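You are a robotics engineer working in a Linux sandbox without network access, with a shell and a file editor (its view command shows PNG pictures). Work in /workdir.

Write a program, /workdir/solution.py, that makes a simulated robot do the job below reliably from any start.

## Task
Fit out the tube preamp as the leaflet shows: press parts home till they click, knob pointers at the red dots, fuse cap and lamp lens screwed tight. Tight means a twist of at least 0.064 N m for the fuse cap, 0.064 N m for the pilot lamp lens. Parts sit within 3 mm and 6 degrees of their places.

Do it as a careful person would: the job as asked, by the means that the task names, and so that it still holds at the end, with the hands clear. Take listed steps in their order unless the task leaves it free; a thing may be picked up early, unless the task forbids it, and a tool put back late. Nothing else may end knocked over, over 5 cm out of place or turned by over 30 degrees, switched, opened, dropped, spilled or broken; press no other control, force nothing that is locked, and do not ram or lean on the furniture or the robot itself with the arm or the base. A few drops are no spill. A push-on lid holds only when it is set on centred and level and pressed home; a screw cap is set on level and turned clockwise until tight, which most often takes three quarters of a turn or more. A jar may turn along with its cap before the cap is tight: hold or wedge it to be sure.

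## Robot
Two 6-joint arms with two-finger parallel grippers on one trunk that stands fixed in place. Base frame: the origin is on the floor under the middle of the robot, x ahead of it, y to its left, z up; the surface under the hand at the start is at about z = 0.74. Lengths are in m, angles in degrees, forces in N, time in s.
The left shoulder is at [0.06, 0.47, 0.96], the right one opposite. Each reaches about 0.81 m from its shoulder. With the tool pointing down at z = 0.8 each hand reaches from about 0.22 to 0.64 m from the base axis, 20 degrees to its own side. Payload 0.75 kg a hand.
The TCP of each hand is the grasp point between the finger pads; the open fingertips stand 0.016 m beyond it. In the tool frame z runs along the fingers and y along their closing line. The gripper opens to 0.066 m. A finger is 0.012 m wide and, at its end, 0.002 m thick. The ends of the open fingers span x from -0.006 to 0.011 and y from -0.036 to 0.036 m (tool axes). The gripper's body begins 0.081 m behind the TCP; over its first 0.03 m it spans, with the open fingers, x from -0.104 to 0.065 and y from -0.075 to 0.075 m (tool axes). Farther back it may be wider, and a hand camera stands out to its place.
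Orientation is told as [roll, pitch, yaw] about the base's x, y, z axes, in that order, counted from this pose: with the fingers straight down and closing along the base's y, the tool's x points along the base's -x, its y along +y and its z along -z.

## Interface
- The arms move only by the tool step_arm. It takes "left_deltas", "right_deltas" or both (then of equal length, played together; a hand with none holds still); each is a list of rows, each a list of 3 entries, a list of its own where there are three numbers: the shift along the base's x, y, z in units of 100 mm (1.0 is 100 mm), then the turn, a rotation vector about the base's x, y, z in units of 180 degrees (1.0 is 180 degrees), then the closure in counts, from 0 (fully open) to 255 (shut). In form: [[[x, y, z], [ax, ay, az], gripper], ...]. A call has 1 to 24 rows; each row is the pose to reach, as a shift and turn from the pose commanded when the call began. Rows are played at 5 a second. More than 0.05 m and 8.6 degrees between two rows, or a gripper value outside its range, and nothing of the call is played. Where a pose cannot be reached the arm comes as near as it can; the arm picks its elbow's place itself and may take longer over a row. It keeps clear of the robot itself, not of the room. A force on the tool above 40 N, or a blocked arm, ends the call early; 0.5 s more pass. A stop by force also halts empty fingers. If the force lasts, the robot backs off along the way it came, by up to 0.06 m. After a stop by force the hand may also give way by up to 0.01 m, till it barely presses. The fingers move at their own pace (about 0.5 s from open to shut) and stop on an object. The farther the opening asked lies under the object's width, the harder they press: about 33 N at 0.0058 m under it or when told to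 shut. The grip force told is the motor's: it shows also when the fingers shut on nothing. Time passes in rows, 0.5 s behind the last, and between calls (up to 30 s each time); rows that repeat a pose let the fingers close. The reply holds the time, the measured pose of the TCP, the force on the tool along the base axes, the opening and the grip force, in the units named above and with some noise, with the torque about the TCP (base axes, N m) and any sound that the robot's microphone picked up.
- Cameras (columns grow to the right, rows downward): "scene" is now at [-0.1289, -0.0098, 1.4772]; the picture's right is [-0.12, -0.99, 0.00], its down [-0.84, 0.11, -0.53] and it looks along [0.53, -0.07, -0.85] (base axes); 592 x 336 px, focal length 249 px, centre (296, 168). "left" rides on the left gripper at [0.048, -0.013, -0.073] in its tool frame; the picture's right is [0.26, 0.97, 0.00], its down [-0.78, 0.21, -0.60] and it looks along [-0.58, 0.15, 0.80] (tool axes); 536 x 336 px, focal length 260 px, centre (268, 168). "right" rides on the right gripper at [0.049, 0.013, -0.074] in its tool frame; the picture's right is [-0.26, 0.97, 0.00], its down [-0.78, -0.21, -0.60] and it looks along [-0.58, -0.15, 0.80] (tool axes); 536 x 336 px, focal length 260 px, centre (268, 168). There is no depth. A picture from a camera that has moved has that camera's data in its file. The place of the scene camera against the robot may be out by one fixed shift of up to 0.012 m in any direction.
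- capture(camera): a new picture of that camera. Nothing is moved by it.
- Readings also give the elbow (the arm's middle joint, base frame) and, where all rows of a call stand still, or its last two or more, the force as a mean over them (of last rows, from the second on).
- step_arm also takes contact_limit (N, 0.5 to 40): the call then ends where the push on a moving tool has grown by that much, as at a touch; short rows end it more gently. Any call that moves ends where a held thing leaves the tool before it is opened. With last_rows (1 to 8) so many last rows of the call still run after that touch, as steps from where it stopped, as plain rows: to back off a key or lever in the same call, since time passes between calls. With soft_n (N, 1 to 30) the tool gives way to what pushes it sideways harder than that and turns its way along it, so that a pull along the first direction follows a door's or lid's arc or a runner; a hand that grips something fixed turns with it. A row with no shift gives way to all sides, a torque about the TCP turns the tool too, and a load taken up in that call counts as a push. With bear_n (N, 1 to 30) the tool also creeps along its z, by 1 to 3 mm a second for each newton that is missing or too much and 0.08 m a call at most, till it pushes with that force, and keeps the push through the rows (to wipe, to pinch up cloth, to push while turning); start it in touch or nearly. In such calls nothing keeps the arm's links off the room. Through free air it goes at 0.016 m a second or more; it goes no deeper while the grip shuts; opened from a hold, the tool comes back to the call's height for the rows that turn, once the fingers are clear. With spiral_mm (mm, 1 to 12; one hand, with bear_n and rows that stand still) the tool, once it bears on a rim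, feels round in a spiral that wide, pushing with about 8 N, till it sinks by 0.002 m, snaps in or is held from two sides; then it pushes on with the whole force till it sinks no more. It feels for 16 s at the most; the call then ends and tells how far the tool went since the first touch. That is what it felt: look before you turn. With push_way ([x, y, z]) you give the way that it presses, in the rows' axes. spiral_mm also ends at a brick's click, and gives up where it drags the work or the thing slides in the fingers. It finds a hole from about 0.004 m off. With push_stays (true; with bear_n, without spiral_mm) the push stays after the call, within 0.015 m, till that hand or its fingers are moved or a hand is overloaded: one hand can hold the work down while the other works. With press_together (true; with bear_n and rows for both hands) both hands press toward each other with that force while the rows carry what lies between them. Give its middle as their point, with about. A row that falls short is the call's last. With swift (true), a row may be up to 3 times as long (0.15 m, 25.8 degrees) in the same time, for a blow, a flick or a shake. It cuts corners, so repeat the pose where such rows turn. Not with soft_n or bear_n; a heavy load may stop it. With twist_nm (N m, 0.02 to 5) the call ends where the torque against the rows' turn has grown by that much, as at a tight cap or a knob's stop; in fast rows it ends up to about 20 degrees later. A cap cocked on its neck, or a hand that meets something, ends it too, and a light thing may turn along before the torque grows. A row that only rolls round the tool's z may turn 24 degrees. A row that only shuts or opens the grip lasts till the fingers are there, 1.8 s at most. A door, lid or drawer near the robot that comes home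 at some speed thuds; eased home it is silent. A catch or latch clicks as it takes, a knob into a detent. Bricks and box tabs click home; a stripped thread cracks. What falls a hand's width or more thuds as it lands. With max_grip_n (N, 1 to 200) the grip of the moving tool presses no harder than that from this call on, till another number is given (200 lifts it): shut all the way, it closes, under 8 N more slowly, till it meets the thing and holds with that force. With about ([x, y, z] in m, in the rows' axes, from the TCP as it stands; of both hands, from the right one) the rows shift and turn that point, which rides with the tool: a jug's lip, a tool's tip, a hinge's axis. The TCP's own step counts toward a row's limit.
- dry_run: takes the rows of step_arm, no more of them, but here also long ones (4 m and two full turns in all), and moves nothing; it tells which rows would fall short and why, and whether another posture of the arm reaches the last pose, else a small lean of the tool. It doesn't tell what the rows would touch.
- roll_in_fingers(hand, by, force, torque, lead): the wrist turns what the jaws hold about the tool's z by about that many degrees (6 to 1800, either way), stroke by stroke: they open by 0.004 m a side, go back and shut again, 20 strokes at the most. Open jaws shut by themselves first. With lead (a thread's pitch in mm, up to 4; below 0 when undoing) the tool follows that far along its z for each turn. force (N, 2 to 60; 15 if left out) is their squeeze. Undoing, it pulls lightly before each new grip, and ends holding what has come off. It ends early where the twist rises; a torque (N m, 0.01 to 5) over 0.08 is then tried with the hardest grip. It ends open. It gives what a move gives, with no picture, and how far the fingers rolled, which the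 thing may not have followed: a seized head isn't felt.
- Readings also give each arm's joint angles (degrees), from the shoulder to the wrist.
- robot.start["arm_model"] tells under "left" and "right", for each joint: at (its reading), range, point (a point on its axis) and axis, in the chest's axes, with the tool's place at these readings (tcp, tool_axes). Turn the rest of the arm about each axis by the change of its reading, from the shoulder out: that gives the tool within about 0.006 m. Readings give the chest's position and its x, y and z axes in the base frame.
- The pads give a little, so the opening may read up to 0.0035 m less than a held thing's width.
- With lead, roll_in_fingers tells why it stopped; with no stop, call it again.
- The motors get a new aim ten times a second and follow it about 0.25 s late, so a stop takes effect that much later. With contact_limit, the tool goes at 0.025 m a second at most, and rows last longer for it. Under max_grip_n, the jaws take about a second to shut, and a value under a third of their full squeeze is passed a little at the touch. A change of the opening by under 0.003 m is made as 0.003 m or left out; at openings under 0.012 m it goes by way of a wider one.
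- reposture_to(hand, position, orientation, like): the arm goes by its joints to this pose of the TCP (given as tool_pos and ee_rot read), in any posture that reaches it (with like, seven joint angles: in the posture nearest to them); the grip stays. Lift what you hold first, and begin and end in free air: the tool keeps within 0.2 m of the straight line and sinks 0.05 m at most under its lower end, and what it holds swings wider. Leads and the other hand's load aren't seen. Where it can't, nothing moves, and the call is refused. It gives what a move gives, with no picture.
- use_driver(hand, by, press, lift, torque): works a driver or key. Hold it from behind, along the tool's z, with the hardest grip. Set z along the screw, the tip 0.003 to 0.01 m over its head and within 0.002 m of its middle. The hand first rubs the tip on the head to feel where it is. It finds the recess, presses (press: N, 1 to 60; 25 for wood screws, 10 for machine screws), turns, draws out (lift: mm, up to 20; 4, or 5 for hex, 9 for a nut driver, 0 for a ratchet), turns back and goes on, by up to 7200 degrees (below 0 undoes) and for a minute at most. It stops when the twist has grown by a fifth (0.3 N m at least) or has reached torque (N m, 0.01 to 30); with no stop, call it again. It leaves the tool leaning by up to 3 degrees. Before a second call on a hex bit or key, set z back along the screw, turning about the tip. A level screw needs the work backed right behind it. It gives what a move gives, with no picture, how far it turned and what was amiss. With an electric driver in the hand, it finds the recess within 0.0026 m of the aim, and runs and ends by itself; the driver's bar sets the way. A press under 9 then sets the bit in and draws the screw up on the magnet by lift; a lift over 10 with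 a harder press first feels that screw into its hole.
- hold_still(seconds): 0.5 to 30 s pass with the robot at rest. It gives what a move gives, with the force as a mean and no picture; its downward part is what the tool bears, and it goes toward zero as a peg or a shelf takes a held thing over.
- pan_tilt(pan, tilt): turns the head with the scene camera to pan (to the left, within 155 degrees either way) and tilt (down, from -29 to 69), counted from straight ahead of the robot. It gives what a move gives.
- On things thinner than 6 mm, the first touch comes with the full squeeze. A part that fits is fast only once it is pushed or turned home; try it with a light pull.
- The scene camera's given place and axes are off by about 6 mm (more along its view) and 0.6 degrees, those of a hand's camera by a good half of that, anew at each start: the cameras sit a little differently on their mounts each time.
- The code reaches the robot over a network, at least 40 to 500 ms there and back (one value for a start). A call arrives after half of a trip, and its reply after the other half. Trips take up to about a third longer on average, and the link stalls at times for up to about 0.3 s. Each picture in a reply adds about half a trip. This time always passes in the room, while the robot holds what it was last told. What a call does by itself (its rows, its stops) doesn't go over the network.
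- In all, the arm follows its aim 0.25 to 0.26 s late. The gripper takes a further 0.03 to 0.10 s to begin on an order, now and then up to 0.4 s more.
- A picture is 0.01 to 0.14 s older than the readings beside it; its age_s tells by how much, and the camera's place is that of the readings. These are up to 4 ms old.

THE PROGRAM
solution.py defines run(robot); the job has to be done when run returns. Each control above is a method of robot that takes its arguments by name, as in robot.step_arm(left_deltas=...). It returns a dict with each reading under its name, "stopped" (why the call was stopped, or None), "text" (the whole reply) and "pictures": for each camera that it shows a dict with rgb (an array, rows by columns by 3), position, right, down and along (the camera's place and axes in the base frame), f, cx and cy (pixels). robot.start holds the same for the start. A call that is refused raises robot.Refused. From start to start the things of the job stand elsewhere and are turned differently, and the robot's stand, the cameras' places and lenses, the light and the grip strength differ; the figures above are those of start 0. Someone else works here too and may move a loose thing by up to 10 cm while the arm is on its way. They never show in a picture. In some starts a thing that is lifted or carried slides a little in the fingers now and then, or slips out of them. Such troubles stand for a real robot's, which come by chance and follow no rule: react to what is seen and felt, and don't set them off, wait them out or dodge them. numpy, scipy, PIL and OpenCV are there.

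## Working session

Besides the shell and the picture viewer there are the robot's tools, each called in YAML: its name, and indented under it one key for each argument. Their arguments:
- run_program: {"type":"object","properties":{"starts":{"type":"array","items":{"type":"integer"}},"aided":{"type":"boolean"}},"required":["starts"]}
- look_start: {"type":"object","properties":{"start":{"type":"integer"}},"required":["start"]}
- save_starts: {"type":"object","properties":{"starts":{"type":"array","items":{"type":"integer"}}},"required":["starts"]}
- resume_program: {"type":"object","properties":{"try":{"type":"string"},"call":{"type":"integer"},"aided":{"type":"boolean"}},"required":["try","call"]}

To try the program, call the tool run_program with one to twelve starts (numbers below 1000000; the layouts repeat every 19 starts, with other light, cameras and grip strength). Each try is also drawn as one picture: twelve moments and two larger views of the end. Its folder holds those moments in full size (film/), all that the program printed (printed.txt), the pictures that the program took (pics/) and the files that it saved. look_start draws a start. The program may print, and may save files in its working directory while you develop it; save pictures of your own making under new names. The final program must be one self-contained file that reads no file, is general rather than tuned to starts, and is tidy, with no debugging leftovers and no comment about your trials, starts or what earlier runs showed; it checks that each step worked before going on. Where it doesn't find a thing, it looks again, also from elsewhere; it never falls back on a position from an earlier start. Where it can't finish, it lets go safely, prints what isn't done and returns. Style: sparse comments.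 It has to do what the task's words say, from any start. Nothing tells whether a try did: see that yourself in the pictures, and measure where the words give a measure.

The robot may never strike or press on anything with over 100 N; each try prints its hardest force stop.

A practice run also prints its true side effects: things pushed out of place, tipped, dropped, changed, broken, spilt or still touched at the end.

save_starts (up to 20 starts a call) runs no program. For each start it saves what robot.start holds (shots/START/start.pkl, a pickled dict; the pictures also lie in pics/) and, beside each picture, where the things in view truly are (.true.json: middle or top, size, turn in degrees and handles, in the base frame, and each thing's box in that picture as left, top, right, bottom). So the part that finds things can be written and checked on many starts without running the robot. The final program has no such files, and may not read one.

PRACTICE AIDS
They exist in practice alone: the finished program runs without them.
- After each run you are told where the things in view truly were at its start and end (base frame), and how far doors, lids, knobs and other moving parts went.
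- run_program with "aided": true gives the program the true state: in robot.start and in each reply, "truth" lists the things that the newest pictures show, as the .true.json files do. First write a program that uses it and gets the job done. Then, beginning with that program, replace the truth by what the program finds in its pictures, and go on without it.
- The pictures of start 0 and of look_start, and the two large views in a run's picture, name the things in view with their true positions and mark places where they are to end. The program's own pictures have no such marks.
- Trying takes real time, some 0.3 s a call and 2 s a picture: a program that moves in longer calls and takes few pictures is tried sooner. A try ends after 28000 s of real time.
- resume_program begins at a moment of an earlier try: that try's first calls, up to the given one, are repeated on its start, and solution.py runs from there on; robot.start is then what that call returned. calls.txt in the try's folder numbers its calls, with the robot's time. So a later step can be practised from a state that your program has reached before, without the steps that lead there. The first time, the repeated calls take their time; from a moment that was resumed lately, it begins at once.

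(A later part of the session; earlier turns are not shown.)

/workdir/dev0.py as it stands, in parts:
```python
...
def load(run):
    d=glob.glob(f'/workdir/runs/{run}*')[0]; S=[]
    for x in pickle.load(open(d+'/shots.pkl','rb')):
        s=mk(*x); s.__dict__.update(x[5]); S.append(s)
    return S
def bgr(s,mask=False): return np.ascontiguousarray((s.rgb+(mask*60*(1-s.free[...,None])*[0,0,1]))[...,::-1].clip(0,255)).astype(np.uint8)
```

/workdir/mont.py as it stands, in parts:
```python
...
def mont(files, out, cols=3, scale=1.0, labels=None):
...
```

```bash
cd /workdir && cat src/c_fit.py src/d_arm.py src/e_cell.py
```

```text
# ---------------------------------------------------------------- outlines of round things

class Shape:
    """The visible lines of a solid of revolution, in mm above its foot.

    Walls are (z0, r0, z1, r1); rims are (z, r, halves) with 'n' for the near half, 'f' for the far one.
    """
    SAMPLES = 4

    def __init__(self, walls, rims):
        self.walls, self.rims = walls, rims

    def lines(self, eye):
        """Points and tangents, in short runs, for each place of the camera in the solid's frame."""
        reach, bearing, height = norm(eye[:, :2])[:, None], np.arctan2(eye[:, 1:2], eye[:, :1]), eye[:, 2:]
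        points, tangents = [], []

        def add(angle, r, z, *way):
            c, s = np.cos(angle), np.sin(angle)
            along, out, up = way
            points.append(np.stack(np.broadcast_arrays(r * c, r * s, z), -1))
            tangents.append(np.stack(np.broadcast_arrays(out * c - along * s, out * s + along * c, up + 0 * z), -1))

        def spread(runs):
            return (np.arange(runs * self.SAMPLES) + 0.5) / (runs * self.SAMPLES)

        for z0, r0, z1, r1 in np.reshape(self.walls, (-1, 4)) * MM:
            slope, t = (r1 - r0) / (z1 - z0), spread(max(1, round(np.hypot(z1 - z0, r1 - r0) / (7 * MM))))
            half = np.arccos(np.clip((r0 + slope * (height - z0)) / reach, -1, 1))
            for side in (-1, 1):
                add(bearing + side * half, r0 + t * (r1 - r0), z0 + t * (z1 - z0), 0, slope, 1)
        for z, r, halves in self.rims:
            half, t = np.arccos(np.clip(r * MM / reach, 0, 0.5)), 2 * spread(4) - 1
            for letter, angles in (('n', 0.9 * half * t), ('f', np.pi + (np.pi - half) * t)):
                if letter in halves:
                    add(bearing + angles, r * MM, z * MM, 1, 0, 0)
        shape = (len(eye), -1, self.SAMPLES, 3)
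        return np.concatenate(points, 1).reshape(shape), np.concatenate(tangents, 1).reshape(shape)

    def drawn(self, shot, poses):
        """Own points, pixels and unit normals of the lines for each of the poses."""
        R, p = poses[:, :3, :3], poses[:, :3, 3]
        own, tangents = self.lines(np.einsum('hji,hj->hi', R, shot.camera[:3, 3] - p))
        turned = R.transpose(0, 2, 1)[:, None]
        X = own @ turned + p[:, None, None]
        uv = shot.project(X)
        way = unit(shot.project(X + 0.1 * MM * tangents @ turned) - uv)
        return own, uv, way[..., ::-1] * [1, -1]


def outline_scores(shot, shape, poses, blur):
    """How well the picture's edges run along the lines (summed over runs), and how many runs are in view."""
    image, scores, counts = shot.blurred(blur), [], []
    for first in range(0, len(poses), 500):
        _, uv, normal = shape.drawn(shot, poses[first:first + 500])

        def change(way):
            ahead, behind = (shot.sample(uv + s * blur * way, image, cv2.INTER_LINEAR) for s in (1, -1))
            return norm((ahead - behind).mean(2))

        across, along = change(normal), change(normal[..., ::-1] * [1, -1])
        seen = shot.shows(uv).all(2)
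        scores.append((seen * (across - along) / (across + along + 12)).sum(1))
        counts.append(seen.sum(1))
    return np.concatenate(scores), np.concatenate(counts)


def nearest_edges(shot, uv, normal, reach):
    """For each run, the offset along its normal to the clearest edge nearby, and that edge's contrast."""
    steps = np.arange(-reach - 1, reach + 1.01, 0.25)
    profile = shot.sample(uv[:, :, None] + steps[:, None] * normal[:, :, None], shot.blurred(0.5)).mean(1)
    slope, steps = norm(profile[:, 4:] - profile[:, :-4]), steps[2:-2]
    peak = (slope[:, 1:-1] >= slope[:, :-2]) & (slope[:, 1:-1] > slope[:, 2:])
    merit = peak * slope[:, 1:-1] / (slope[:, 1:-1] + 30) * np.exp(-(steps[1:-1] / reach) ** 2)
    best = merit.argmax(1) + 1
    a, b, c = (slope[np.arange(len(best)), best + k] for k in (-1, 0, 1))
    shift = np.clip(0.5 * (a - c) / np.minimum(a - 2 * b + c, -1e-6), -1, 1)
    return steps[best] + 0.25 * shift, b * (merit.max(1) > 0) * shot.shows(uv).all(1)


# ---------------------------------------------------------------- arms

OPEN = 0.066
PLAY = np.radians([0.12, 0.8, 0.38, 0.14, 0.22, 0.15])     # half the friction band of each joint
SAG = np.radians([0, -1.17, -0.48, 0, -0.08, 0])           # the middle of that band
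SAG_RANGE = np.radians([0.15, 0.35, 0.45, 0.35, 0.35, 0.35])
STIFFNESS = np.array([135.0, 230.0, 230.0, 30.0, 80.0, 16.0])
# Corners of a finger from its pad's middle line, a little on the large side.
FINGER = MM * np.array([(6.5, 0, 17.5), (-6.5, 0, 17.5), (6.5, 3, 17.5), (-6.5, 3, 17.5), (14, 0, -20),
                        (15, 21, -20), (-14, 0, -20), (-15, 21, -20), (21, 0, -42), (28, 45, -42),
                        (-22, 0, -50), (-26, 35, -50)])
FINGER_EDGES = MM * np.array([((-3, 0, 16.5), (3, 0, 16.5)), ((-20.4, 3.9, -30), (-5.55, 0, 14)),
                              ((5.5, 2.15, 14), (10.85, 11.1, -10))])


class Arm:
    """One arm. Poses are in the chassis frame, and the joints' friction is led by the command."""

    def __init__(self, robot, side, chassis):
        self.robot, self.side, self.chassis = robot, side, chassis
        self.sign = 1 if side == 'left' else -1
        self.chain = Chain(robot.start, side)
        self.offsets, self.drag = np.zeros(6), np.zeros(6)
        self.trim = SAG
        self.opening, self.fixes, self.heard = OPEN, [], ''
        self.note(robot.start)
        self.aim = self.q
        self.given_mount = inv(self.chain.forward(self.q)) @ camera_pose(robot.start['pictures'][side])
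        self.mount, self.jaw = self.given_mount, np.eye(4)

    def note(self, reply):
        def reading(name):
            return np.array(reply[f'{self.side}_{name}'])

        axes = Rotation.from_euler('xyz', reading('ee_rot'), degrees=True).as_matrix() @ TOOL_DOWN
        joints = np.radians(reading('joint angles'))[Chain.JOINTS]
        finer = self.chain.inverse(pose(axes, reading('tool_pos')), joints, limited=False)
        self.q = joints if finer is None else finer
        self.width, self.force = float(reading('width')), reading('contact_force')
        self.torque, self.stopped = reading('torque'), reply.get('stopped')
        self.heard += str(reply.get('heard', ''))

    def at(self, q):
        return inv(self.chassis) @ self.chain.forward(q + self.offsets) @ self.jaw

    @property
    def tool(self):
        return self.at(self.q)

    def heading(self, point):
        """Direction from the shoulder to a point, in degrees."""
        way = point[:2] - apply(inv(self.chassis), self.chain.points[0])[:2]
        return np.arctan2(way[1], way[0]) / DEG

    def solve(self, goal, near=None):
        if near is None:
            heading = self.heading(goal[:3, 3])
            twist = rotvec(leaning(heading, 0).T @ goal[:3, :3])[2] / DEG
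            near = np.radians([-self.sign * heading, 20, 80, 0, 60, -self.sign * twist])
        q = self.chain.inverse(self.chassis @ goal @ inv(self.jaw), near + self.offsets)
        return None if q is None else q - self.offsets

    def reaches(self, goal, spare=8):
        q = self.solve(goal)
        return q is not None and q[2] > self.chain.limits[2, 0] + spare * DEG

    def send(self, aims, **options):
        grip = round(255 * (1 - self.opening / OPEN))
        for first in range(0, len(aims), 24):
            origin, batch = self.chain.forward(self.aim), aims[first:first + 24]
            rows = [[((T - origin)[:3, 3] * 10).tolist(), (rotvec(T @ inv(origin)) / np.pi).tolist(), grip]
                    for T in map(self.chain.forward, batch)]
            self.note(self.robot.step_arm(**{self.side + '_deltas': rows}, **options))
            self.aim = self.q if self.stopped else batch[-1]
            if self.stopped:
                return False
        return True

    def bridge(self, aims):
        """The aims, with as many between them as the limits on a row ask for."""
        rows = [self.aim]
        for aim in aims:
            A, B = self.chain.forward(rows[-1]), self.chain.forward(aim)
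            parts = max(norm((B - A)[:3, 3]) / 0.045, norm(rotvec(B @ inv(A))) / (7.8 * DEG))
            rows += list(np.linspace(rows[-1], aim, int(parts) + 2)[1:])
        return rows[1:]

    def follow(self, path, free=True, steady=False, **options):
        """Goes through the joint readings of the path. A steady shoulder is not led back."""
        aims, q, turned_at = [], self.q, self.q
        for target in path:
            drag = np.where(np.abs(target - q) > 0.02 * DEG, np.sign(target - q), self.drag)
            drag[1] = 1 if steady else drag[1]
            turned_at, self.drag, q = np.where(drag == self.drag, turned_at, q), drag, target
            aims.append(target + self.trim + PLAY * self.drag)
        done = self.send(self.bridge(aims), **options)
        if done and free:
            short = q - self.q
            telling = ((self.q - turned_at) * self.drag > 0.1 * DEG) | (short * self.drag > 0)
            self.trim = SAG + np.clip(self.trim - SAG + 0.6 * short * telling, -SAG_RANGE, SAG_RANGE)
        return done

    def line(self, goal, stride=15 * MM, free=True, **options):
        """Straight move that slows down at its end."""
        start, q, path = self.tool, self.q, []
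        length = max(norm((goal - start)[:3, 3]), 0.12 * norm(rotvec(goal @ inv(start))))
        steps = list(np.linspace(0, 1, int(length / stride) + 2)[1:-1])
        if min(length, stride) > 5 * MM:
            steps.append(1 - 0.25 / (len(steps) + 1))
        for t in steps + [1.0]:
            q = self.solve(blend(start, goal, t), q)
            if q is None:
                raise Trouble(f'out of reach for the {self.side} arm')
            path.append(q)
        return self.follow(path, free, **options)

    def swing(self, *goals):
        """Quick move through free air, by the joints."""
        q, path = self.q, []
        for goal in goals:
            target = self.solve(goal)
            if target is None:
                raise Trouble(f'out of reach for the {self.side} arm')
            A, B = self.at(q), self.at(target)
            rows = max(norm((B - A)[:3, 3]) / 0.035, np.abs(target - q).max() / (7 * DEG))
            path += list(np.linspace(q, target, int(rows) + 2)[1:])
            q = target
        before = path[-2] if len(path) > 1 else self.q
        return self.follow(path[:-1] + [q + (before - q) * t for t in (0.4, 0.1, 0.0)])

    def descend(self, goal, tolerance=0.7 * MM):
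        """Comes down onto a pose in ever shorter steps, each of which makes up for the last."""
        for height in MM * np.array([12, 7, 4, 2, 0.7, 0, -0.3, -0.6, -0.9]):
            error = (self.tool - goal)[:3, 3]
            if error[2] < 1.2 * MM and norm(error[:2]) < tolerance:
                break
            if error[2] > height + MM or height < MM:
                self.line(raised(goal, height), 8 * MM, steady=True)

    def reset(self, goal):
        """Joint move of the robot's own, which also makes the commanded pose known."""
        target = self.solve(goal)
        self.drag = np.sign(target - self.q)
        self.aim = target + self.trim + PLAY * self.drag
        T = self.chain.forward(self.aim)
        angles = Rotation.from_matrix(T[:3, :3] @ TOOL_DOWN).as_euler('xyz', degrees=True)
        self.note(self.robot.reposture_to(hand=self.side, position=T[:3, 3].tolist(), orientation=angles.tolist(),
                                          like=np.degrees(np.insert(self.aim, 2, 0)).tolist()))

    def jaws(self, opening, rows=2, **options):
        self.opening = opening
        self.send([self.aim] * rows, **options)

    def lean(self, force, point):
        """Change of the joint aims that makes the tool push with this force at this point."""
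        T, J = self.chain.forward(self.q + self.offsets, True)
        force = self.chassis[:3, :3] @ force
        return J.T @ np.r_[force, np.cross(apply(self.chassis, point) - T[:3, 3], force)] / STIFFNESS

    def look(self):
        shot = Shot(self.robot.capture(camera=self.side)['pictures'][self.side], self.tool @ self.mount)
        for side in (-1, 1):
            corners = (FINGER + [0, self.width / 2, 0]) * [1, side, 1]
            outline = cv2.convexHull(np.int32(shot.project(corners, self.mount)))
            cv2.fillConvexPoly(shot.free, outline, 0.0)
        return shot

    def find_fingers(self, shots):
        """Moves the tool frame to the middle of the fingertips, as the camera shows them."""
        shot = shots[0]
        shot.rgb, shot.blurs, shot.camera = np.max([s.rgb for s in shots], 0), {}, self.mount
        shot.free = np.ones_like(shot.free)
        t = (np.arange(16).reshape(4, 4, 1) + 0.5) / 16
        runs = [((a + t * (b - a) + [0, OPEN / 2, 0]) * [1, side, 1], (0 * t + b - a) * [side, 1, side])
                for side in (-1, 1) for a, b in FINGER_EDGES]
        points, tangents = map(np.concatenate, zip(*runs))

        def drawn(shift):
            uv = shot.project(points + shift)
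            return uv, unit(shot.project(points + shift + 0.01 * tangents) - uv)[..., ::-1] * [1, -1]

        usual = np.array([2.6 * MM, 0, 0])
        shifts = usual + MM * np.mgrid[-6:6.1:1.5, -6:6.1:1.5, -9:9.1:1.5].reshape(3, -1).T
        uv, normal = drawn(shifts[:, None, None])
        light = np.log(shot.blurred(1.5).max(2) + 20)
        contrast = (shot.sample(uv + 3 * normal, light) - shot.sample(uv - 3 * normal, light)).mean(2)
        shift = shifts[np.abs(np.tanh(contrast).mean(1)).argmax()]
        for reach in (5, 3, 2):
            uv, normal = drawn(shift)
            offset, _ = nearest_edges(shot, uv, normal, reach)
            shift = usual + adjust(lambda v: (((drawn(usual + v)[0] - uv) * normal).sum(2).mean(1) - offset) / 0.5,
                                   [3 * MM] * 3, shift - usual)[0]
        self.jaw = pose(None, shift)
        self.mount, self.given_mount = inv(self.jaw) @ self.mount, inv(self.jaw) @ self.given_mount

    def keep_fix(self, camera, information):
        """Stores where the marks show the camera to be at the present joint readings."""
        scatter = np.linalg.inv(information) + np.diag(np.repeat([0.3 * MM, 0.1 * DEG], 3) ** 2)
        self.fixes.append((self.q, camera, np.linalg.cholesky(np.linalg.inv(scatter)).T))


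def calibrate(arms, rough):
    """Fits the joint offsets, the camera mounts and the chassis pose to all camera fixes."""
    prior = np.r_[[0.015, 0.015, 0.004, 0.05], ([0.06] * 6 + [0.004] * 3 + [0.008] * 3) * len(arms)]

    def adopt(v):
        chassis = pose(rot(UP * v[3]) @ rough[:3, :3], rough[:3, 3] + v[:3])
        for arm, own in zip(arms, v[4:].reshape(-1, 12)):
            arm.chassis, arm.offsets, arm.mount = chassis, own[:6], arm.given_mount @ screw(own[6:])

    def misfit(v):
        adopt(v)
        return np.concatenate([weight @ unscrew(inv(camera) @ arm.at(q) @ arm.mount)
                               for arm in arms for q, camera, weight in arm.fixes])

    v, _ = adjust(misfit, prior, soft=1000, rounds=3)
    v, _ = adjust(misfit, prior, v, soft=4)
    return np.sqrt(np.mean(misfit(v) ** 2))


# ---------------------------------------------------------------- the work place

TOP_HEIGHT = 0.802
# Views of the printed marks: fingertip place in mm, then heading, tilt and roll in degrees.
SURVEY = {
    'left': [((-40, 150, 120), 30, 40, -135), ((-60, 80, 130), -30, 40, -90), ((-140, 180, 100), -15, 0, -90),
             ((-80, 190, 80), 15, 0, -45), ((10, 0, 110), 0, 25, 135), ((-130, 15, 110), 15, 35, 0)],
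    'right': [((-100, -60, 130), -30, 40, 90), ((10, -110, 160), 30, 40, 45), ((-70, -120, 100), 30, 5, 45),
              ((-130, -130, 110), 30, 40, -90), ((-80, 30, 80), -30, 40, 0), ((-140, -90, 90), -15, 0, 0)]}


class Cell:
    """Both arms, and where the chassis stands between them."""

    def __init__(self, robot):
        self.robot = robot
        self.rough = self.sight_chassis()
        self.arms = self.left, self.right = [Arm(robot, side, self.rough) for side in ('left', 'right')]

    def sight_chassis(self):
        score, chassis = find_chassis(self.robot.start['pictures']['scene'], TOP_HEIGHT)
        for pan in (0, 25, -25):
            if score < 0.45:
                self.robot.pan_tilt(pan=pan, tilt=50)
                score, chassis = find_chassis(self.robot.capture(camera='scene')['pictures']['scene'], TOP_HEIGHT)
        if score < 0.35:
            raise Trouble('the chassis was not found')
        return chassis

    def other(self, arm):
        return self.right if arm is self.left else self.left

    def rest_pose(self, arm):
        point = apply(inv(arm.chassis), [0.38, 0.29 * arm.sign, 0.98])
        return pose(leaning(arm.heading(point), 15), point)

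    def survey(self):
        """Calibrates each arm against the marks printed on the chassis."""
        for arm in self.arms:
            arm.reset(self.rest_pose(arm))
        shots = {arm: [] for arm in self.arms}
        for arm in self.arms:
            for attempt, (point, turn, tilt, roll) in enumerate(SURVEY[arm.side] * 2):
                if attempt >= 6 and len(arm.fixes) >= 5:
                    break
                point = MM * np.array(point) + UP * 0.02 * (attempt >= 6)
                view = pose(leaning(arm.heading(point) + turn, tilt, roll), point)
                if not arm.reaches(view, 2):
                    continue
                arm.swing(view)
                shots[arm].append(arm.look())
                count, camera, information = find_marks(shots[arm][-1])
                if count >= 10:
                    arm.keep_fix(camera, information)
                    misfit = calibrate(self.arms, self.rough)
            if len(arm.fixes) < 3 or misfit > 3:
                raise Trouble(f'the {arm.side} camera could not make out the chassis')
            arm.swing(self.rest_pose(arm))
        for arm in self.arms:
            arm.find_fingers(shots[arm])

    def watch_pose(self, arm, target, distance=0.26, rise=30, turn=0):
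        """Pose from which this arm's camera sees the target between its open fingers."""
        heading = arm.heading(target) + turn
        R = leaning(heading, 72 - rise)
        way = leaning(heading, 90 - rise)[:, 2]
        return pose(R, target - distance * way - R @ arm.mount[:3, 3])

    def aligned_look(self, arm):
        """A picture whose camera pose is corrected by the marks that it shows."""
        shot = arm.look()
        count, camera, _ = match_marks(shot, shot.camera, (1.0 * MM, 0.3 * DEG))
        if count >= 4:
            shot.camera = camera
        return shot
```

```bash
cd /workdir && cat mk.sh devrec.py dev0.py exp5.py exp6.py sf.py sf2.py
```

```text
#!/bin/bash
cd /workdir; cat src/[a-y]_*.py "$@" > solution.py; python3 -c "import ast;ast.parse(open('solution.py').read())"; wc -l solution.py


# ---- dev recorder
import pickle, traceback
np.set_printoptions(precision=1, suppress=True, linewidth=220)
REC = dict(shots=[], tag='', truth=None, t=0)
_look, _note = Arm.look, Arm.note
def look(self):
    s = _look(self); REC['shots'].append((s, dict(true=true_frame(self), tag=REC['tag'], side=self.side, model=s.camera.copy(), tool=self.tool, width=self.width, t=REC['t'], chassis=self.chassis, truth=REC['truth']))); return s
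STD = ('time_s', 'left_', 'right_', 'chest', 'head pan', 'left joints', 'right joints', 'stops so')
def note(self, reply):
    _note(self, reply); REC['t'] = reply['time_s']
    h = ' / '.join(l for l in reply['text'].split('\n') if l.strip() and not l.startswith(STD))
    if h: print('   [%.0f %s] %s%s' % (REC['t'], REC['tag'], 'STOP ' * bool(self.stopped), h[:400]))
_send = Arm.send
REC['log'] = []
def send(self, aims, **o):
    q0 = self.q; r = _send(self, aims, **o)
    REC['log'].append(dict(side=self.side, tag=REC['tag'], t=REC['t'], q0=q0, aims=np.array(aims), q=self.q, drag=self.drag.copy(), trim=self.trim.copy(), F=self.force, M=self.torque, tool=self.tool, w=self.width)); return r
Arm.send = send
Arm.look, Arm.note = look, note
class Spy:
    def __init__(s, r): s._r = r
    def __getattr__(s, k):
        a = getattr(s._r, k)
        if k != 'capture': return a
        def f(**kw):
            r = a(**kw); REC['truth'] = r.get('truth'); return r
        return f
def dump():
    pickle.dump([(s.rgb.astype(np.uint8), s.focal, s.centre, s.camera, s.free > 0, i) for s, i in REC['shots']], open('shots.pkl', 'wb')); pickle.dump(REC['log'], open('log.pkl', 'wb')); pickle.dump(REC.get('extra'), open('extra.pkl', 'wb'))
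def true_frame(arm):
    if 'frame' not in REC:
        for t in (REC['truth'] or []) + list(arm.robot.start.get('truth') or []):
            if 'chassis' in t['name']: REC['frame'] = pose(rot(UP * (t['yaw'] + 90) * DEG), (t['centre'][0], t['centre'][1], .802))
    return REC.get('frame', arm.chassis)
def truth_near(arm, p, d=.03):
    o = []; W = true_frame(arm)
    for t in REC['truth'] or []:
        c = apply(inv(W), t['centre'])
        if norm(c - p) < d and 'chassis' not in t['name']: o.append('%s %s yaw %.0f tilt %s' % (t['name'].split()[-1], np.round(c * 1000 - [0, 0, t['size'][2] * 500], 1), t['yaw'] + 90 - rotvec(W)[2] / DEG, t['tilt']))
    return o
def state(arm, ref=None):
    T = arm.tool
    s = 'F%s' % (arm.force.round().astype(int),)
    if ref is None: return '%s %s' % (T[:3, 3] * 1000, s)
    return 'd%s r%s %s' % ((T - ref)[:3, 3] * 1000, rotvec(T @ inv(ref)) / DEG, s)
_run = run
def run(robot):
    try: _run(Spy(robot))
    except Exception: print(traceback.format_exc())
    finally: dump()
import pickle,sys,json,glob,os
_f=sorted(glob.glob('/workdir/src/[a-y]_*.py'))
exec(compile(''.join(open(f).read() for f in _f),'all','exec'))
from mont import mont
from scipy.optimize import least_squares
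np.set_printoptions(precision=2,suppress=True,linewidth=200)
def crop(sh,X,half,size=300,gamma=1,flip=True):
    """upright crop around point X; returns image and mapping"""
    c=sh.project(np.array(X,float)); u=sh.project(np.array(X)+UP*.002)-c
    d=norm(np.array(X)-sh.camera[:3,3]); k=size/2/(half*sh.focal/d)
    a=np.arctan2(u[0],-u[1]) if flip and norm(u)>.3 else 0
    A=k*np.array([[np.cos(a),np.sin(a)],[-np.sin(a),np.cos(a)]]); M=np.c_[A,size/2-A@c]
    im=cv2.warpAffine((255*(sh.rgb/255)**gamma)[...,::-1],M,(size,size),flags=cv2.INTER_CUBIC).clip(0,255).astype(np.uint8)
    return np.ascontiguousarray(im),lambda uv: uv@A.T+M[:,2]
def dots(im,uv,col=(0,0,255),r=1):
    for p in uv.reshape(-1,2):
        if np.abs(p).max()<5000: cv2.circle(im,(int(p[0]*16),int(p[1]*16)),int(r*16),col,-1,cv2.LINE_AA,4)
def fit_rim(shots,x,y,z,r,halves='nf',reach=(3,2,1.5,1.2),minel=.35,fix=()):
    v=np.array([x,y,z,r],float)
    for R in reach:
        O=[]
        for sh in shots:
            if unit(sh.camera[:3,3]-v[:3]*MM)[2]<minel: continue
            own,uv,n=[a[0] for a in Shape([],[(0,v[3],halves)]).drawn(sh,pose(None,v[:3]*MM)[None])]
            s,g=nearest_edges(sh,uv,n,R); ok=g>10
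            if ok.sum()>=3: O.append((sh,own[ok]/v[3],(uv+s[:,None,None]*n)[ok],n[ok]))
        v0=v.copy()
        f=lambda v: np.concatenate([((sh.project(o*v[3]+v[:3]*MM)-uv)*n).sum(-1).mean(1) for sh,o,uv,n in O]+[(v-v0)*[100*(i in fix) for i in range(4)]])
        s=least_squares(f,v,loss='cauchy',f_scale=.25); v=s.x
    return v,len(O),np.median(np.abs(s.fun)).round(2)
def mk(rgb,f,c,cam,free,*a):
    s=Shot(dict(rgb=rgb,f=f,cx=c[0]+.5,cy=c[1]+.5),cam); s.free=np.float32(free); return s
def load(run):
    d=glob.glob(f'/workdir/runs/{run}*')[0]; S=[]
    for x in pickle.load(open(d+'/shots.pkl','rb')):
        s=mk(*x); s.__dict__.update(x[5]); S.append(s)
    return S
def bgr(s,mask=False): return np.ascontiguousarray((s.rgb+(mask*60*(1-s.free[...,None])*[0,0,1]))[...,::-1].clip(0,255)).astype(np.uint8)

def plan(arm, pts, h=None):
    h = np.mean([arm.heading(p) for p in pts]) if h is None else h
    for t in range(0, 50, 2):
        R = leaning(h, t)
        if all(arm.reaches(pose(R, p), 10) for p in pts): print('tilt', t, 'heading %.0f' % h); return R
    raise Trouble('no reach')

def bear(arm, force, **o):
    arm.send([arm.aim] * 2, bear_n=force, push_way=[0, 0, -1], **o)

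def one(c, arm, name, src, dst, grip, dia, entry, seat, lift, force=18, off=(0, 0), screwit=False, squeeze=200, heading=None, turn=0):
    src = np.array(src) * MM; dst = np.array([dst[0] + off[0], dst[1] + off[1], seat]) * MM
    g = UP * grip * MM; up = lambda p, z: np.r_[p[:2], z * MM]
    print('=====', name, off, end=' ')
    R = plan(arm, [src + g, up(src, lift) + g, dst + g, up(dst, lift) + g], heading)
    if screwit: R = leaning(arm.heading(src), 12); turn = arm.heading(dst) + 45 - arm.heading(src)
    REC['tag'] = name + ':pre'
    arm.opening = OPEN
    arm.swing(pose(leaning(arm.heading(src), 35), up(src, 95)))
    G = pose(R, src + g)
    back = raised(G @ pose(None, (0, 0, -0.015)), .03)
    arm.line(raised(back, .02)); arm.look()
    arm.opening = min(OPEN, dia * MM + .016)
    arm.line(back); arm.look(); print('truth', truth_near(arm, src + g / 2))
    if screwit: G = G @ pose(None, (.0015, 0, 0))
    REC['tag'] = name + ':at'; arm.line(raised(G, .02)); arm.descend(G, MM); print(state(arm, G)); arm.look()
    arm.jaws(0, 3, max_grip_n=squeeze); print('shut', state(arm, G), arm.width); REC['tag'] = name + ':shut'; arm.look()
    held = inv(arm.tool) @ pose(None, src)
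    arm.line(raised(arm.tool, .018), 4 * MM)
    at = lambda p: pose(None, p) @ inv(held)
    arm.line(at(up(src, lift))); REC['tag'] = name + ':lift'; arm.look()
    if arm.width < .002: arm.jaws(OPEN); return
    at = lambda p: pose(rot(UP * turn * DEG), p) @ inv(held)
    arm.swing(at(up(dst, lift)))
    REC['tag'] = name + ':high'; c.aligned_look(arm)
    T = at(up(dst, entry + 4)); REC['tag'] = name + ':hover'; arm.descend(T); print('settled', state(arm, T))
    c.aligned_look(arm); print('truth', truth_near(arm, up(dst, entry) + g / 2))
    E = at(dst); REC['tag'] = name + ':down'
    if name == 'fuse':
        arm.line(E, 3 * MM, steady=True, free=False)
    else:
        if entry - seat > 15: arm.line(raised(E, .008), 4 * MM, steady=True, free=False); print('down', state(arm, E))
        bear(arm, force, spiral_mm=4); print('spiral', state(arm, E))
    c.aligned_look(arm); print('truth', truth_near(arm, dst + g / 2)); REC['tag'] = name + ':pushed'
    if screwit:
        arm.drag[1] = 1; h0 = arm.heading(dst)
        for k in range(7):
            T0 = arm.tool; P = (T0 @ held)[:3, 3]; q = arm.q; path = []
            for a in range(1, 13):
                q = arm.solve(raised(pose(None, P) @ pose(rot(-UP * a * 7.5 * DEG)) @ pose(None, -P) @ T0, -.004), q); path.append(q)
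            arm.follow(path, False, twist_nm=.12); print('turned', state(arm, T0), arm.torque * 100, arm.width, (arm.tool @ held - pose(None, dst))[:3, 3] * 1000)
            c.aligned_look(arm); print('truth', truth_near(arm, dst + g / 2))
            arm.jaws(dia * MM + .014, max_grip_n=200)
            V = at(dst)
            if k == 0: arm.line(raised(arm.tool, .03), free=False); arm.reset(raised(V, .05)); c.aligned_look(arm); print('truth', truth_near(arm, dst + g / 2))
            else: arm.line(raised(arm.tool, .012), free=False); arm.line(raised(V, .012))
            arm.descend(V, MM)
            print('back', state(arm, V)); REC['tag'] = name + ':rolled'; c.aligned_look(arm)
            if k < 6: arm.jaws(0, 3, max_grip_n=(15, 15, 15, 15, 200, 200)[k])
    else:
        arm.send([arm.aim - arm.lean(-UP * force, dst) * t for t in (.5, 1)]); print('relaxed', state(arm, E))
    arm.jaws(min(OPEN, dia * MM + .014), max_grip_n=200); print('open', state(arm, E))
    arm.line(raised(arm.tool @ pose(None, (0, 0, -.015)), .03), free=False); REC['tag'] = name + ':after'; c.aligned_look(arm); print('truth', truth_near(arm, dst + g / 2))
    arm.reset(pose(leaning(arm.heading(dst), 35), up(arm.tool[:3, 3], 130)))
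SPIN = [1]
def run(robot):
    c = Cell(robot); c.survey()
    for a in c.arms: print(len(a.fixes), a.offsets / DEG, unscrew(inv(a.given_mount) @ a.mount) * np.repeat([1000, 57.3], 3), 'jaw', a.jaw[:3, 3] * 1000)
    L, R = c.arms
    mode = int(round(robot.start['left_tool_pos'][0] * 1e4))
    if abs(mode - 4087) > 6:
        one(c, L, 'rect', (153, 268, -43), (62, -22), 48, 32, 8, 1, 35)
        one(c, L, 'xfmr', (90, 230, -43), (62, 50), 38, 36, 8, 1, 35, off=(2, 0))
        one(c, L, 'xfmr', (90, 305, -43), (62, 115), 38, 36, 8, 1, 35, off=(0, 2.5))
        one(c, L, 'tube', (20, 235, -43), (2, -22), 34, 21, 8, 1, 35, off=(-2, 0))
        one(c, L, 'tube', (-40, 235, -43), (2, 28), 34, 21, 8, 1, 35, off=(2, 2))
        one(c, L, 'tube', (20, 300, -43), (2, 78), 34, 21, 8, 1, 35, off=(0, -3), turn=20)
    if abs(mode - 4580) > 6:
        one(c, R, 'knob', (-50, -275, -50), (-62, -30), 21, 26, 12, 3, 55, heading=22.5)
        one(c, R, 'knob', (-50, -215, -50), (-62, 20), 21, 30, 12, 3, 55, heading=45, off=(2, 0))
        one(c, R, 'fuse', (-50, -335, -50), (-58, -131), 38, 6, 20, 11, 45, force=0, squeeze=12)
        one(c, R, 'cap', (15, -335, -50), (-58, -131), 22, 21, 32, 16, 55, force=5, screwit=True)
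        one(c, R, 'lens', (88, -335, -50), (-58, -83), 19, 20, 14, 4, 55, force=5, screwit=True)

def view_pose(arm, target, distance, rise, turn):
    heading = arm.heading(target) + turn
    R = leaning(heading, 57 - rise)
    return pose(R, target - distance * leaning(heading, 90 - rise)[:, 2] - R @ arm.mount[:3, 3])

def run(robot):
    c = Cell(robot); c.survey()
    REC['extra'] = dict(scene=robot.capture(camera='scene')['pictures']['scene'], arms=[(a.chassis, a.offsets, a.mount, a.jaw) for a in c.arms])
    for a in c.arms:
        for k, (x, z, d, rise, turn) in enumerate([(0, -30, .28, 57, 0), (20, -30, .28, 52, 40), (20, -30, .28, 52, -40), (120, -20, .24, 48, 0), (110, -10, .2, 42, 30), (110, -10, .2, 42, -30),
                                  (30, -10, .19, 50, -50), (-20, -10, .18, 60, 0), (30, -10, .19, 50, 50), (-30, -20, .2, 40, 0)]):
            V = view_pose(a, np.array([x, 270 * a.sign, z]) * MM, d, rise, turn)
            if not a.reaches(V, 2): print('skip', a.side, k); continue
            a.swing(V); REC['tag'] = 'view%d' % k; a.look()
            if VERBOSE: print(a.side, k, V[:3, 3] * 1000)
        a.swing(c.rest_pose(a))
VERBOSE = False
from dev0 import *
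PL=dict(rect=[(153,268,-43)],xfmr=[(90,305,-43),(90,230,-43)],tube=[(-40,300,-43),(-40,235,-43),(20,300,-43),(20,235,-43)],
 shield=[(150,-215,-50),(150,-275,-50),(88,-215,-50),(88,-275,-50)],gain=[(15,-215,-50),(-50,-215,-50)],level=[(15,-275,-50),(-50,-275,-50)],fuse=[(-50,-335,-50)],cap=[(15,-335,-50)],lens=[(88,-335,-50)],cup=[(-50,-335,-50)])
SH=dict(
rect=([(8,16,22,16),(26,14.3,64,14.3),(66,14.3,72,14),(72,14,78,10.5),(78,10.5,81.5,4)],[(7,16,'n'),(23,15.7,'n'),(67,14.3,'n')]),
xfmr=([(11,18,54,18),(54,18,58,15.5)],[(59,11.5,'nf'),(7.5,17,'n')]),
tube=([(10,10.2,42,10.2),(16,6.5,38,6.5),(43,10.2,48,9),(48,9,53,2.5),(53,1.5,58,1)],[(43,10.2,'n'),(48,9,'n'),(8,9.5,'n')]),
shield=([(12,12,60,12)],[(63,11,'nf'),(63,5,'nf'),(61,12,'n'),(0,12.5,'n')]),
gain=([(4,13.7,18,12.7)],[(19,12.5,'nf'),(0,16,'n'),(2.5,15.7,'n')]),
level=([(4,11.9,18,11)],[(19,10.8,'nf'),(0,14,'n'),(2.5,13.7,'n')]),
fuse=([(15,3,26,3),(27,3.2,32,3.2)],[(32,3.1,'nf'),(26.5,3.2,'n')]),
cap=([(1,10.2,22,10.2)],[(24,9.5,'nf'),(0,10.2,'n')]),
lens=([(1,10,9,10),(11,8.7,15,8),(15,8,19,5.5)],[(0,10,'n'),(10,8.8,'n'),(15,8,'f')]),
cup=([(1,9,12,9)],[(13,9,'nf'),(0,9,'n')]))
def shots(runs=(0,3,8,9,10)):
    S=[s for k in runs for s in load('012_start%d'%k) if s.tag.startswith('view')]
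    for s in S: s.items=[(n,p) for n in PL for p in PL[n] if (p[1]>0)==(s.side=='left')]
    return S
def close():
    S=[]
    for run,seq in (('011_start2',[('rect',0),('xfmr',1),('xfmr',0),('tube',3),('tube',1),('tube',2)]),('010_start2',[('rect',0),('xfmr',1),('tube',3),('shield',3)]),('011_start5',[None,('gain',1),('fuse',0),('cap',0),('lens',0)]),('010_start5',[('fuse',0),('lens',0),('cap',0),None]),('009_start2',None),('009_start5',None)):
        if seq is None: continue
        A=[s for s in load(run) if s.tag.endswith(':at')]
        for s,it in zip(A,seq):
            if it: s.items=[(it[0],PL[it[0]][it[1]])]+[('cup',PL['cup'][0])]*(it[0]=='fuse'); S.append(s)
    return S
def overlay(s,n,p,SH,size=260,cam=None):
    h=max(w[2] for w in SH[n][0]); h=max([h]+[r[0] for r in SH[n][1]]); X=(np.array(p)+[0,0,h/2])*MM
    im,m=crop(s,X,max(h*.65,22)*MM,size,.7); dots(im,m(Shape(*SH[n]).drawn(s,pose(None,np.array(p)*MM)[None])[1]),r=.9); return im
if __name__=='__main__':
    C=close(); ims=[]
    for n in PL:
        c=[(s,p) for s in C for m,p in s.items if m==n][:1]
        V=[s for s in shots((8,)) if s.tag in('view7','view4','view6')]
        for s in V:
            for m,p in s.items:
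                if m==n and s.shows(s.project(np.array(p)*MM+[0,0,.02])[None],25)[0]: c.append((s,p))
        ims+=[overlay(s,n,p,SH,300) for s,p in (c*2)[:2]]
    mont(ims,'v/a.png',6,1)
from sf import *
SH.update(
rect=([(8,15.8,26,15.8),(30,14.2,66,14.2),(70,14.3,75,13.3),(75,13.3,80,9),(80,9,82,4)],[(7,15.3,'n'),(27,15.5,'n'),(70,14.2,'n')]),
xfmr=([(13,17.6,54,17.6),(54,17.6,58,15.5)],[(59,11.3,'nf'),(7.3,15.3,'n')]),
tube=([(12,10.2,43,10.2),(17,7,38,7),(45,10.2,49,8.7),(49,8.7,53.5,2.5),(54,1.5,58,1)],[(45,10.2,'n'),(49,8.7,'n'),(8,9,'n')]),
shield=([(14,12,60,12)],[(63,10.8,'nf'),(63,5,'nf'),(61,12,'n'),(0,12.3,'n')]),
gain=([(4,13.7,18,13.5)],[(18.5,13.3,'nf'),(0,15.7,'n')]),
level=([(4,11.8,18,11.6)],[(18.5,11.4,'nf'),(0,13.7,'n')]),
lens=([(1,10,9,10),(12,8.7,16,7.8),(16,7.8,20,4.5)],[(0,10,'n'),(11,8.8,'n'),(17,7,'f')]),
cup=([(1,8.8,10,8.8)],[(11,8.8,'nf'),(0,8.8,'n')]))
S=shots()+close()
for s in S: s.cam0=s.camera.copy()
def flat(sh): return np.r_[np.ravel(sh[0]),np.ravel([r[:2] for r in sh[1]])].astype(float)
def unflat(v,sh):
    k=4*len(sh[0]); return ([tuple(w) for w in v[:k].reshape(-1,4)],[(z,r,o[2]) for (z,r),o in zip(v[k:].reshape(-1,2),sh[1])])
def counts(sh):
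    c=[2*max(1,round(np.hypot(w[2]-w[0],w[3]-w[1])/7)) for w in sh[0]]+[4*len(r[2]) for r in sh[1]]; return np.repeat(np.arange(len(c)),c)
def occluded(s,p,X):
    o=np.zeros(len(X),bool); c=s.camera[:3,3]
    for n,q in s.items:
        if q==p: continue
        h=dict(rect=82,xfmr=59,tube=58,shield=63).get(n,22); r=dict(rect=17,xfmr=19).get(n,13); q=np.array(q)*MM
        t=np.linspace(0,.5,40)[:,None,None]; Y=X+t*(c-X); o|=((norm(Y[...,:2]-q[:2])<r*MM)&(Y[...,2]<q[2]+h*MM)).any(0)
    return o
for it,reach in enumerate((5,4,3,2,2,1.5,1.5,1.5)):
    OB={n:[] for n in SH}; stat={n:[] for n in SH}
    for s in S:
        for rep in range(2):
            O=[]
            for n,p in s.items:
                own,uv,nr=[a[0] for a in Shape(*SH[n]).drawn(s,pose(None,np.array(p)*MM)[None])]; X=own+np.array(p)*MM
                o,g=nearest_edges(s,uv,nr,reach*(1.6 if s.tag.endswith('at') else 1)); vis=s.shows(uv).all(1)&~occluded(s,p,X.mean(1)); w=g/(g+15)*vis
                O.append((n,p,X,uv+o[:,None,None]*nr,nr,w,vis,o,g))
            if rep: break
            X,uv,nr,w=[np.concatenate([o[i] for o in O]) for i in (2,3,4,5)]
            v,_=adjust(lambda v:((s.project(X,s.cam0@screw(v))-uv)*nr).sum(2).mean(1)*w/.5,np.repeat([1.2*MM,.3*DEG],3),unscrew(inv(s.cam0)@s.camera)); s.camera=s.cam0@screw(v)
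        for n,p,X,uv,nr,w,vis,o,g in O:
            if vis.sum()>4: OB[n].append((s,p,uv,nr,w)); stat[n].append(np.where(vis,(np.abs(o)<.7)&(g>10),np.nan))
    for n in SH:
        v0=flat(SH[n]); sh=SH[n]; idx=counts(sh)
        eyes=np.array([s.camera[:3,3]-np.array(p)*MM for s,p,*_ in OB[n]]); Rs=np.array([o[0].camera[:3,:3] for o in OB[n]]); F=np.array([o[0].focal for o in OB[n]]); Cc=np.array([o[0].centre for o in OB[n]])
        UV,NR,W=[np.array([o[i] for o in OB[n]]) for i in (2,3,4)]
        dbt=np.r_[np.tile([.001,1,.001,1],len(sh[0])),np.tile([1,1],len(sh[1]))]
        def f(d):
            own,_=Shape(*unflat(v0+d,sh)).lines(eyes)
            if own.shape[1]!=UV.shape[1]: return np.zeros(W.size)
            Y=(own-eyes[:,None,None])@Rs[:,None]; uv=Y[...,:2]/Y[...,2:]*F[:,None,None,None]+Cc[:,None,None]
            return (((uv-UV)*NR).sum(-1).mean(-1)*W/.4).ravel()
        if it>0:
            d,_=adjust(f,dbt*.3,rounds=3); new=unflat(v0+d,sh)
            if len(counts(new))==len(idx): SH[n]=new
        if it==7:
            st=np.nanmean(stat[n],0); print(n,len(OB[n]),[tuple(np.round(w,1).tolist()) for w in SH[n][0]],[(round(float(z),1),round(float(r),1),h) for z,r,h in SH[n][1]],'hit',np.array([np.nanmean(st[idx==k]) for k in range(idx.max()+1)]))
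D=np.array([np.r_[(s.camera-s.cam0)[:3,3]/MM,rotvec(s.camera@inv(s.cam0))/DEG] for s in S]); print(D.mean(0),D.std(0))
pickle.dump((SH,[s.camera for s in S]),open('SH.pkl','wb'))
```

```bash
cd /workdir && cat fake.py t.py exp4.py lg.py; ls runs runs/012_start0 runs/011* start0/pics
```

```text
"""kinematic stand-in for the robot: checks row limits and runs the motion code offline"""
import pickle,numpy as np
def make(G,k=2):
    class Fake:
        class Refused(Exception): pass
        def __init__(s):
            s.start=pickle.load(open(f'/workdir/shots/{k}/start.pkl','rb')); s.K={x:G['Chain'](s.start,x) for x in('left','right')}
            s.q={x:s.K[x].zero.copy() for x in s.K}; s.w={x:.066 for x in s.K}; s.t=0; s.n=0; s.trace=[]
        def reply(s):
            r=dict(time_s=s.t,text='',stopped=None); s.n+=1
            for x in s.K:
                q=s.q[x]+np.radians([0,1.1,.5,0,.1,0]); T=s.K[x].forward(q)
                r.update({x+'_tool_pos':T[:3,3],x+'_ee_rot':G['Rotation'].from_matrix(T[:3,:3]@G['TOOL_DOWN']).as_euler('xyz',degrees=True),x+'_joint angles':np.degrees(np.insert(q,2,0)),x+'_width':s.w[x],x+'_contact_force':[0,0,0],x+'_torque':[0,0,0]})
            return r
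        def step_arm(s,left_deltas=None,right_deltas=None,**kw):
            for x,rows in(('left',left_deltas),('right',right_deltas)):
                if not rows: continue
                assert len(rows)<=24
                T0=P=s.K[x].forward(s.q[x])
                for d,a,g in rows:
                    T=G['pose'](G['rot'](np.array(a)*np.pi)@T0[:3,:3],T0[:3,3]+np.array(d)/10)
                    assert np.linalg.norm((T-P)[:3,3])<.05 and np.linalg.norm(G['rotvec'](T@G['inv'](P)))<np.radians(8.6) and 0<=g<=255
                    s.q[x]=s.K[x].inverse(T,s.q[x],False); P=T; s.w[x]=max(.02,.066*(1-g/255)); s.trace.append((dict(s.q),dict(s.w)))
                s.t+=.2*len(rows)+.7
            return s.reply()
        def reposture_to(s,hand,position,orientation,like):
            s.q[hand]=np.radians(like)[[0,1,3,4,5,6]]; s.t+=3; return s.reply()
        def roll_in_fingers(s,**k): return s.reply()
        def capture(s,camera): return s.start
    return Fake()
def hand(G,w):
    F=G['FINGER']; P=[(F+[0,w/2,0])*[1,s,1] for s in(-1,1)]
    P.append([(x,y,z) for x in np.linspace(-.03,.065,5) for y in np.linspace(-.075,.075,7) for z in (-.081,-.111)])
    P.append([(x,y,z) for x in np.linspace(-.104,-.03,4) for y in (-.03,0,.03) for z in (-.081,-.111)])
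    return np.vstack(P)
def gaps(G,r):
    o=[]
    for q,w in r.trace:
        A,B=[G['apply'](r.K[x].forward(q[x]+np.radians([0,1.1,.5,0,.1,0])),hand(G,w[x])) for x in('left','right')]
        o.append(np.linalg.norm(A[:,None]-B[None],axis=2).min())
    return np.array(o)
import fake
for k in (2,):
    G={}; exec(compile(open('solution.py').read(),'solution.py','exec'),G)
    def survey(s):
        for a in s.arms:
            a.chassis=s.rough=G['pose'](None,(.529,.05,.802)); a.reset(s.rest_pose(a))
            for p,tu,t,r in G['SURVEY'][a.side]:
                p=G['np'].array(p)/1000; V=G['pose'](G['leaning'](a.heading(p)+tu,t,r),p); assert a.reaches(V,2),p; a.swing(V)
            a.swing(s.rest_pose(a))
    G['Cell'].survey=survey; G['dump']=lambda:0
    G['VERBOSE']=True; r=fake.make(G,k); G['run'](r); print(r.t,r.n)
    g=fake.gaps(G,r); print('gaps',[int(g[i:i+30].min()*1000) for i in range(0,len(g),30)])
    i=g[:150].argmin(); q,w=r.trace[i]; print(i,[(r.K[x].forward(q[x])[:3,3]-[.529,.05,.802]).round(3) for x in q])

def plan(arm, pts):
    h = np.mean([arm.heading(p) for p in pts])
    for t in range(6, 50, 3):
        R = leaning(h, t)
        if all(arm.reaches(pose(R, p), 10) for p in pts): print('tilt', t, 'heading', h); return R
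    raise Trouble('no reach')

def press(arm, force, point, rows=3):
    push = arm.lean(-UP * force, point)
    goal = arm.q + arm.trim + PLAY * np.sign(push) * [0, 1, 1, 0, 1, 0] + push
    arm.send(arm.bridge(list(np.linspace(arm.aim, goal, rows + 1)[1:]) + [goal]))

def relax(arm):
    arm.send(arm.bridge([(arm.aim + arm.q + arm.trim) / 2, arm.q + arm.trim]))
    arm.drag = np.zeros(6)

def one(c, arm, name, src, dst, grip, dia, entry, seat, lift, forces=(6, 12, 18, 24, 30), off=(0, 0), screwit=False, squeeze=200, heading=None):
    obs = c.other(arm); src = np.array(src) * MM; dst = np.array([dst[0] + off[0], dst[1] + off[1], seat]) * MM
    g = UP * grip * MM; up = lambda p, z: np.r_[p[:2], z * MM]
    R = plan(arm, [src + g, up(src, lift) + g, dst + g, up(dst, lift) + g])
    G = pose(R, src + g); print('=====', name)
    if screwit: G = G @ pose(None, (.002, 0, 0))
    REC['tag'] = name + ':pre'
    arm.opening = OPEN
    arm.swing(pose(R, up(src, 95)))
    back = raised(G @ pose(None, (0, 0, -0.015)), .03)
    arm.line(raised(back, .02)); arm.look()
    arm.opening = min(OPEN, dia * MM + .016)
    arm.line(back); arm.look(); print('truth', truth_near(arm, src + g / 2))
    REC['tag'] = name + ':at'; arm.line(raised(G, .02)); arm.descend(G, MM); print(state(arm, G)); arm.look()
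    arm.jaws(0, 3, max_grip_n=squeeze); print('shut', state(arm, G), arm.width); REC['tag'] = name + ':shut'; arm.look()
    held = inv(arm.tool) @ pose(None, src)
    at = lambda p: pose(None, p) @ inv(held)
    arm.line(at(src + UP * .015), 4 * MM); print('lift', state(arm, at(src + UP * .015)))
    arm.line(at(up(src, lift))); REC['tag'] = name + ':lift'; arm.look()
    arm.swing(at(up(dst, lift)))
    obs.swing(c.watch_pose(obs, up(dst, entry)))
    REC['tag'] = name + ':high'; c.aligned_look(arm); c.aligned_look(obs)
    T = at(up(dst, entry + 2)); REC['tag'] = name + ':hover'; arm.descend(T); print('settled', state(arm, T))
    c.aligned_look(arm); c.aligned_look(obs); print('truth', truth_near(arm, up(dst, entry) + g / 2))
    E = at(dst); REC['tag'] = name + ':down'
    q = arm.solve(at(up(dst, entry + 1)), arm.q)
    for z in np.linspace(entry, seat - 3, 5 if entry - seat < 25 else 9):
        prev, q = q, arm.solve(at(up(dst, z)), q); arm.drag[[1, 4]] = np.sign(q - prev)[[1, 4]]
        arm.send(arm.bridge([(q + prev) / 2 + arm.trim + PLAY * arm.drag, q + arm.trim + PLAY * arm.drag])); print('z %.0f' % (z - seat), state(arm, E))
    c.aligned_look(arm); c.aligned_look(obs); print('truth', truth_near(arm, dst + g / 2)); REC['tag'] = name + ':pushed'
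    for f in forces:
        if (arm.tool - E)[2, 3] > .004 and f > 12: break
        press(arm, f, (arm.tool @ held)[:3, 3]); print('push', f, state(arm, E))
    c.aligned_look(arm); c.aligned_look(obs); print('truth', truth_near(arm, dst + g / 2))
    relax(arm); print('relaxed', state(arm, E))
    if screwit:
        for k in range(4):
            r = c.robot.roll_in_fingers(hand=arm.side, by=180, force=12, torque=0.08, lead=1); arm.note(r); print('rolled', state(arm, E), arm.torque)
            REC['tag'] = name + ':rolled'; c.aligned_look(obs); arm.look(); print('truth', truth_near(arm, dst + g / 2))
        arm.aim = arm.q + arm.trim
    elif name != 'fuse':
        press(arm, -4, (arm.tool @ held)[:3, 3]); print('pull', state(arm, E)); relax(arm)
    arm.jaws(min(OPEN, dia * MM + .014), max_grip_n=200); print('open', state(arm, E))
    arm.line(raised(arm.tool @ pose(None, (0, 0, -.015)), .02)); REC['tag'] = name + ':after'; c.aligned_look(arm); c.aligned_look(obs); print('truth', truth_near(arm, dst + g / 2))
    obs.swing(c.rest_pose(obs))
    arm.swing(pose(leaning(arm.heading(dst), 35), up(arm.tool[:3, 3], 130))); arm.reset(c.rest_pose(arm))

def run(robot):
    c = Cell(robot); c.survey()
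    print('chassis', c.left.chassis[:3, 3] * 1000, rotvec(c.left.chassis) / DEG, REC['t'])
    for a in c.arms: print(len(a.fixes), a.offsets / DEG, unscrew(inv(a.given_mount) @ a.mount) * np.repeat([1000, 57.3], 3), 'jaw', a.jaw[:3, 3] * 1000)
    L, R = c.arms
    mode = int(round(robot.start['left_tool_pos'][0] * 1e4))
    if abs(mode - 4087) > 6:
        one(c, L, 'rect', (153, 268, -43), (62, -22), 48, 32, 8, 1, 35)
        one(c, L, 'xfmr', (90, 230, -43), (62, 50), 38, 36, 8, 1, 35)
        one(c, L, 'tube', (20, 235, -43), (2, -22), 34, 21, 8, 1, 35)
        one(c, R, 'shield', (88, -275, -50), (2, -22), 42, 25, 60, 1, 80)
    if abs(mode - 4580) > 6:
        one(c, R, 'fuse', (-50, -335, -50), (-58, -131), 38, 6, 20, 11, 45, forces=(), squeeze=12)
        one(c, R, 'lens', (88, -335, -50), (-58, -83), 19, 20, 14, 4, 55, forces=(4,), screwit=True)
        one(c, R, 'cap', (15, -335, -50), (-58, -131), 22, 21, 32, 16, 55, forces=(4,), screwit=True)
        one(c, R, 'knob', (-50, -275, -50), (-62, -30), 21, 26, 12, 3, 55)
from dev0 import *
np.set_printoptions(precision=2,suppress=True,linewidth=220,sign=' ',floatmode='fixed')
L=pickle.load(open(glob.glob(f'runs/{sys.argv[1]}*')[0]+'/log.pkl','rb'))
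pa={}
for l in L:
    a=l['aims'][-1]; s=l['side']
    if any(l['tag'].startswith(t) for t in sys.argv[3:]) and s[0]==sys.argv[2]:
        f=lambda v: ' '.join('%5.2f'%np.clip(x,-9.9,9.9) for x in v/DEG)
        print('%-12s %2d'%(l['tag'],len(l['aims'])),'da',f(a-pa.get(s,a)),'| dq',f(l['q']-l['q0']),'| a-q',f(a-l['q']),'| tr',f(l['trim'][1:3]),np.round(l['F']).astype(int))
    pa[s]=a
runs:
002_start4
003_start2
004_start2
005_start2
005_start5
005_start6
006_start7
007_start7
008_start2
008_start5
009_start2
009_start5
010_start2
010_start5
011_start2
011_start5
012_start0
012_start10
012_start3
012_start8
012_start9

runs/011_start2:
calls.txt
film
film.png
log.pkl
pics
printed.txt
shots.pkl
solution.py

runs/011_start5:
calls.txt
film
film.png
log.pkl
pics
printed.txt
shots.pkl
solution.py

runs/012_start0:
calls.txt
extra.pkl
film
film.png
log.pkl
pics
printed.txt
shots.pkl
solution.py

start0/pics:
000_left.json
000_left.png
000_right.json
000_right.png
000_scene.json
000_scene.png
```

View /workdir/start0/pics/000_scene.png

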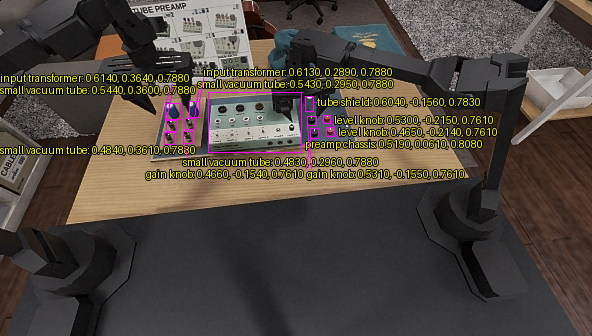

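```bash
cd /workdir && cat mont.py; cat > t2.py <<'E'
from dev0 import *
S=[s for s in load('012_start3') if s.tag in ('view0','view1','view2','view3')]
print([(s.side,s.tag,(s.camera[:3,3]*1000).round()) for s in S])
mont([bgr(s) for s in S if s.tag!='view2'],'v/a.png',3,1)
E
python3 t2.py
```

```text
import sys, cv2, numpy as np
def mont(files, out, cols=3, scale=1.0, labels=None):
    ims=[cv2.imread(f) if isinstance(f,str) else f for f in files]
    ims=[cv2.resize(i,None,fx=scale,fy=scale,interpolation=cv2.INTER_CUBIC) for i in ims]
    h=max(i.shape[0] for i in ims); w=max(i.shape[1] for i in ims)
    rows=(len(ims)+cols-1)//cols
    M=np.zeros((rows*h,cols*w,3),np.uint8)
    for k,i in enumerate(ims):
        M[k//cols*h:k//cols*h+i.shape[0],k%cols*w:k%cols*w+i.shape[1]]=i
        if labels: cv2.putText(M,str(labels[k]),(k%cols*w+3,k//cols*h+14),0,0.5,(0,255,255),1)
    cv2.imwrite(out,M)
if __name__=='__main__':
    mont(sys.argv[4:],sys.argv[1],int(sys.argv[2]),float(sys.argv[3]),[f.split('/')[-1] for f in sys.argv[4:]])
[('left', 'view0', array([-144.,  320.,  203.])), ('left', 'view1', array([-139.,  207.,  189.])), ('left', 'view2', array([-72., 416., 190.])), ('left', 'view3', array([-35., 313., 158.])), ('right', 'view0', array([-138., -337.,  203.])), ('right', 'view1', array([ -51., -426.,  189.])), ('right', 'view2', array([-146., -227.,  190.])), ('right', 'view3', array([ -30., -329.,  157.]))]
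```

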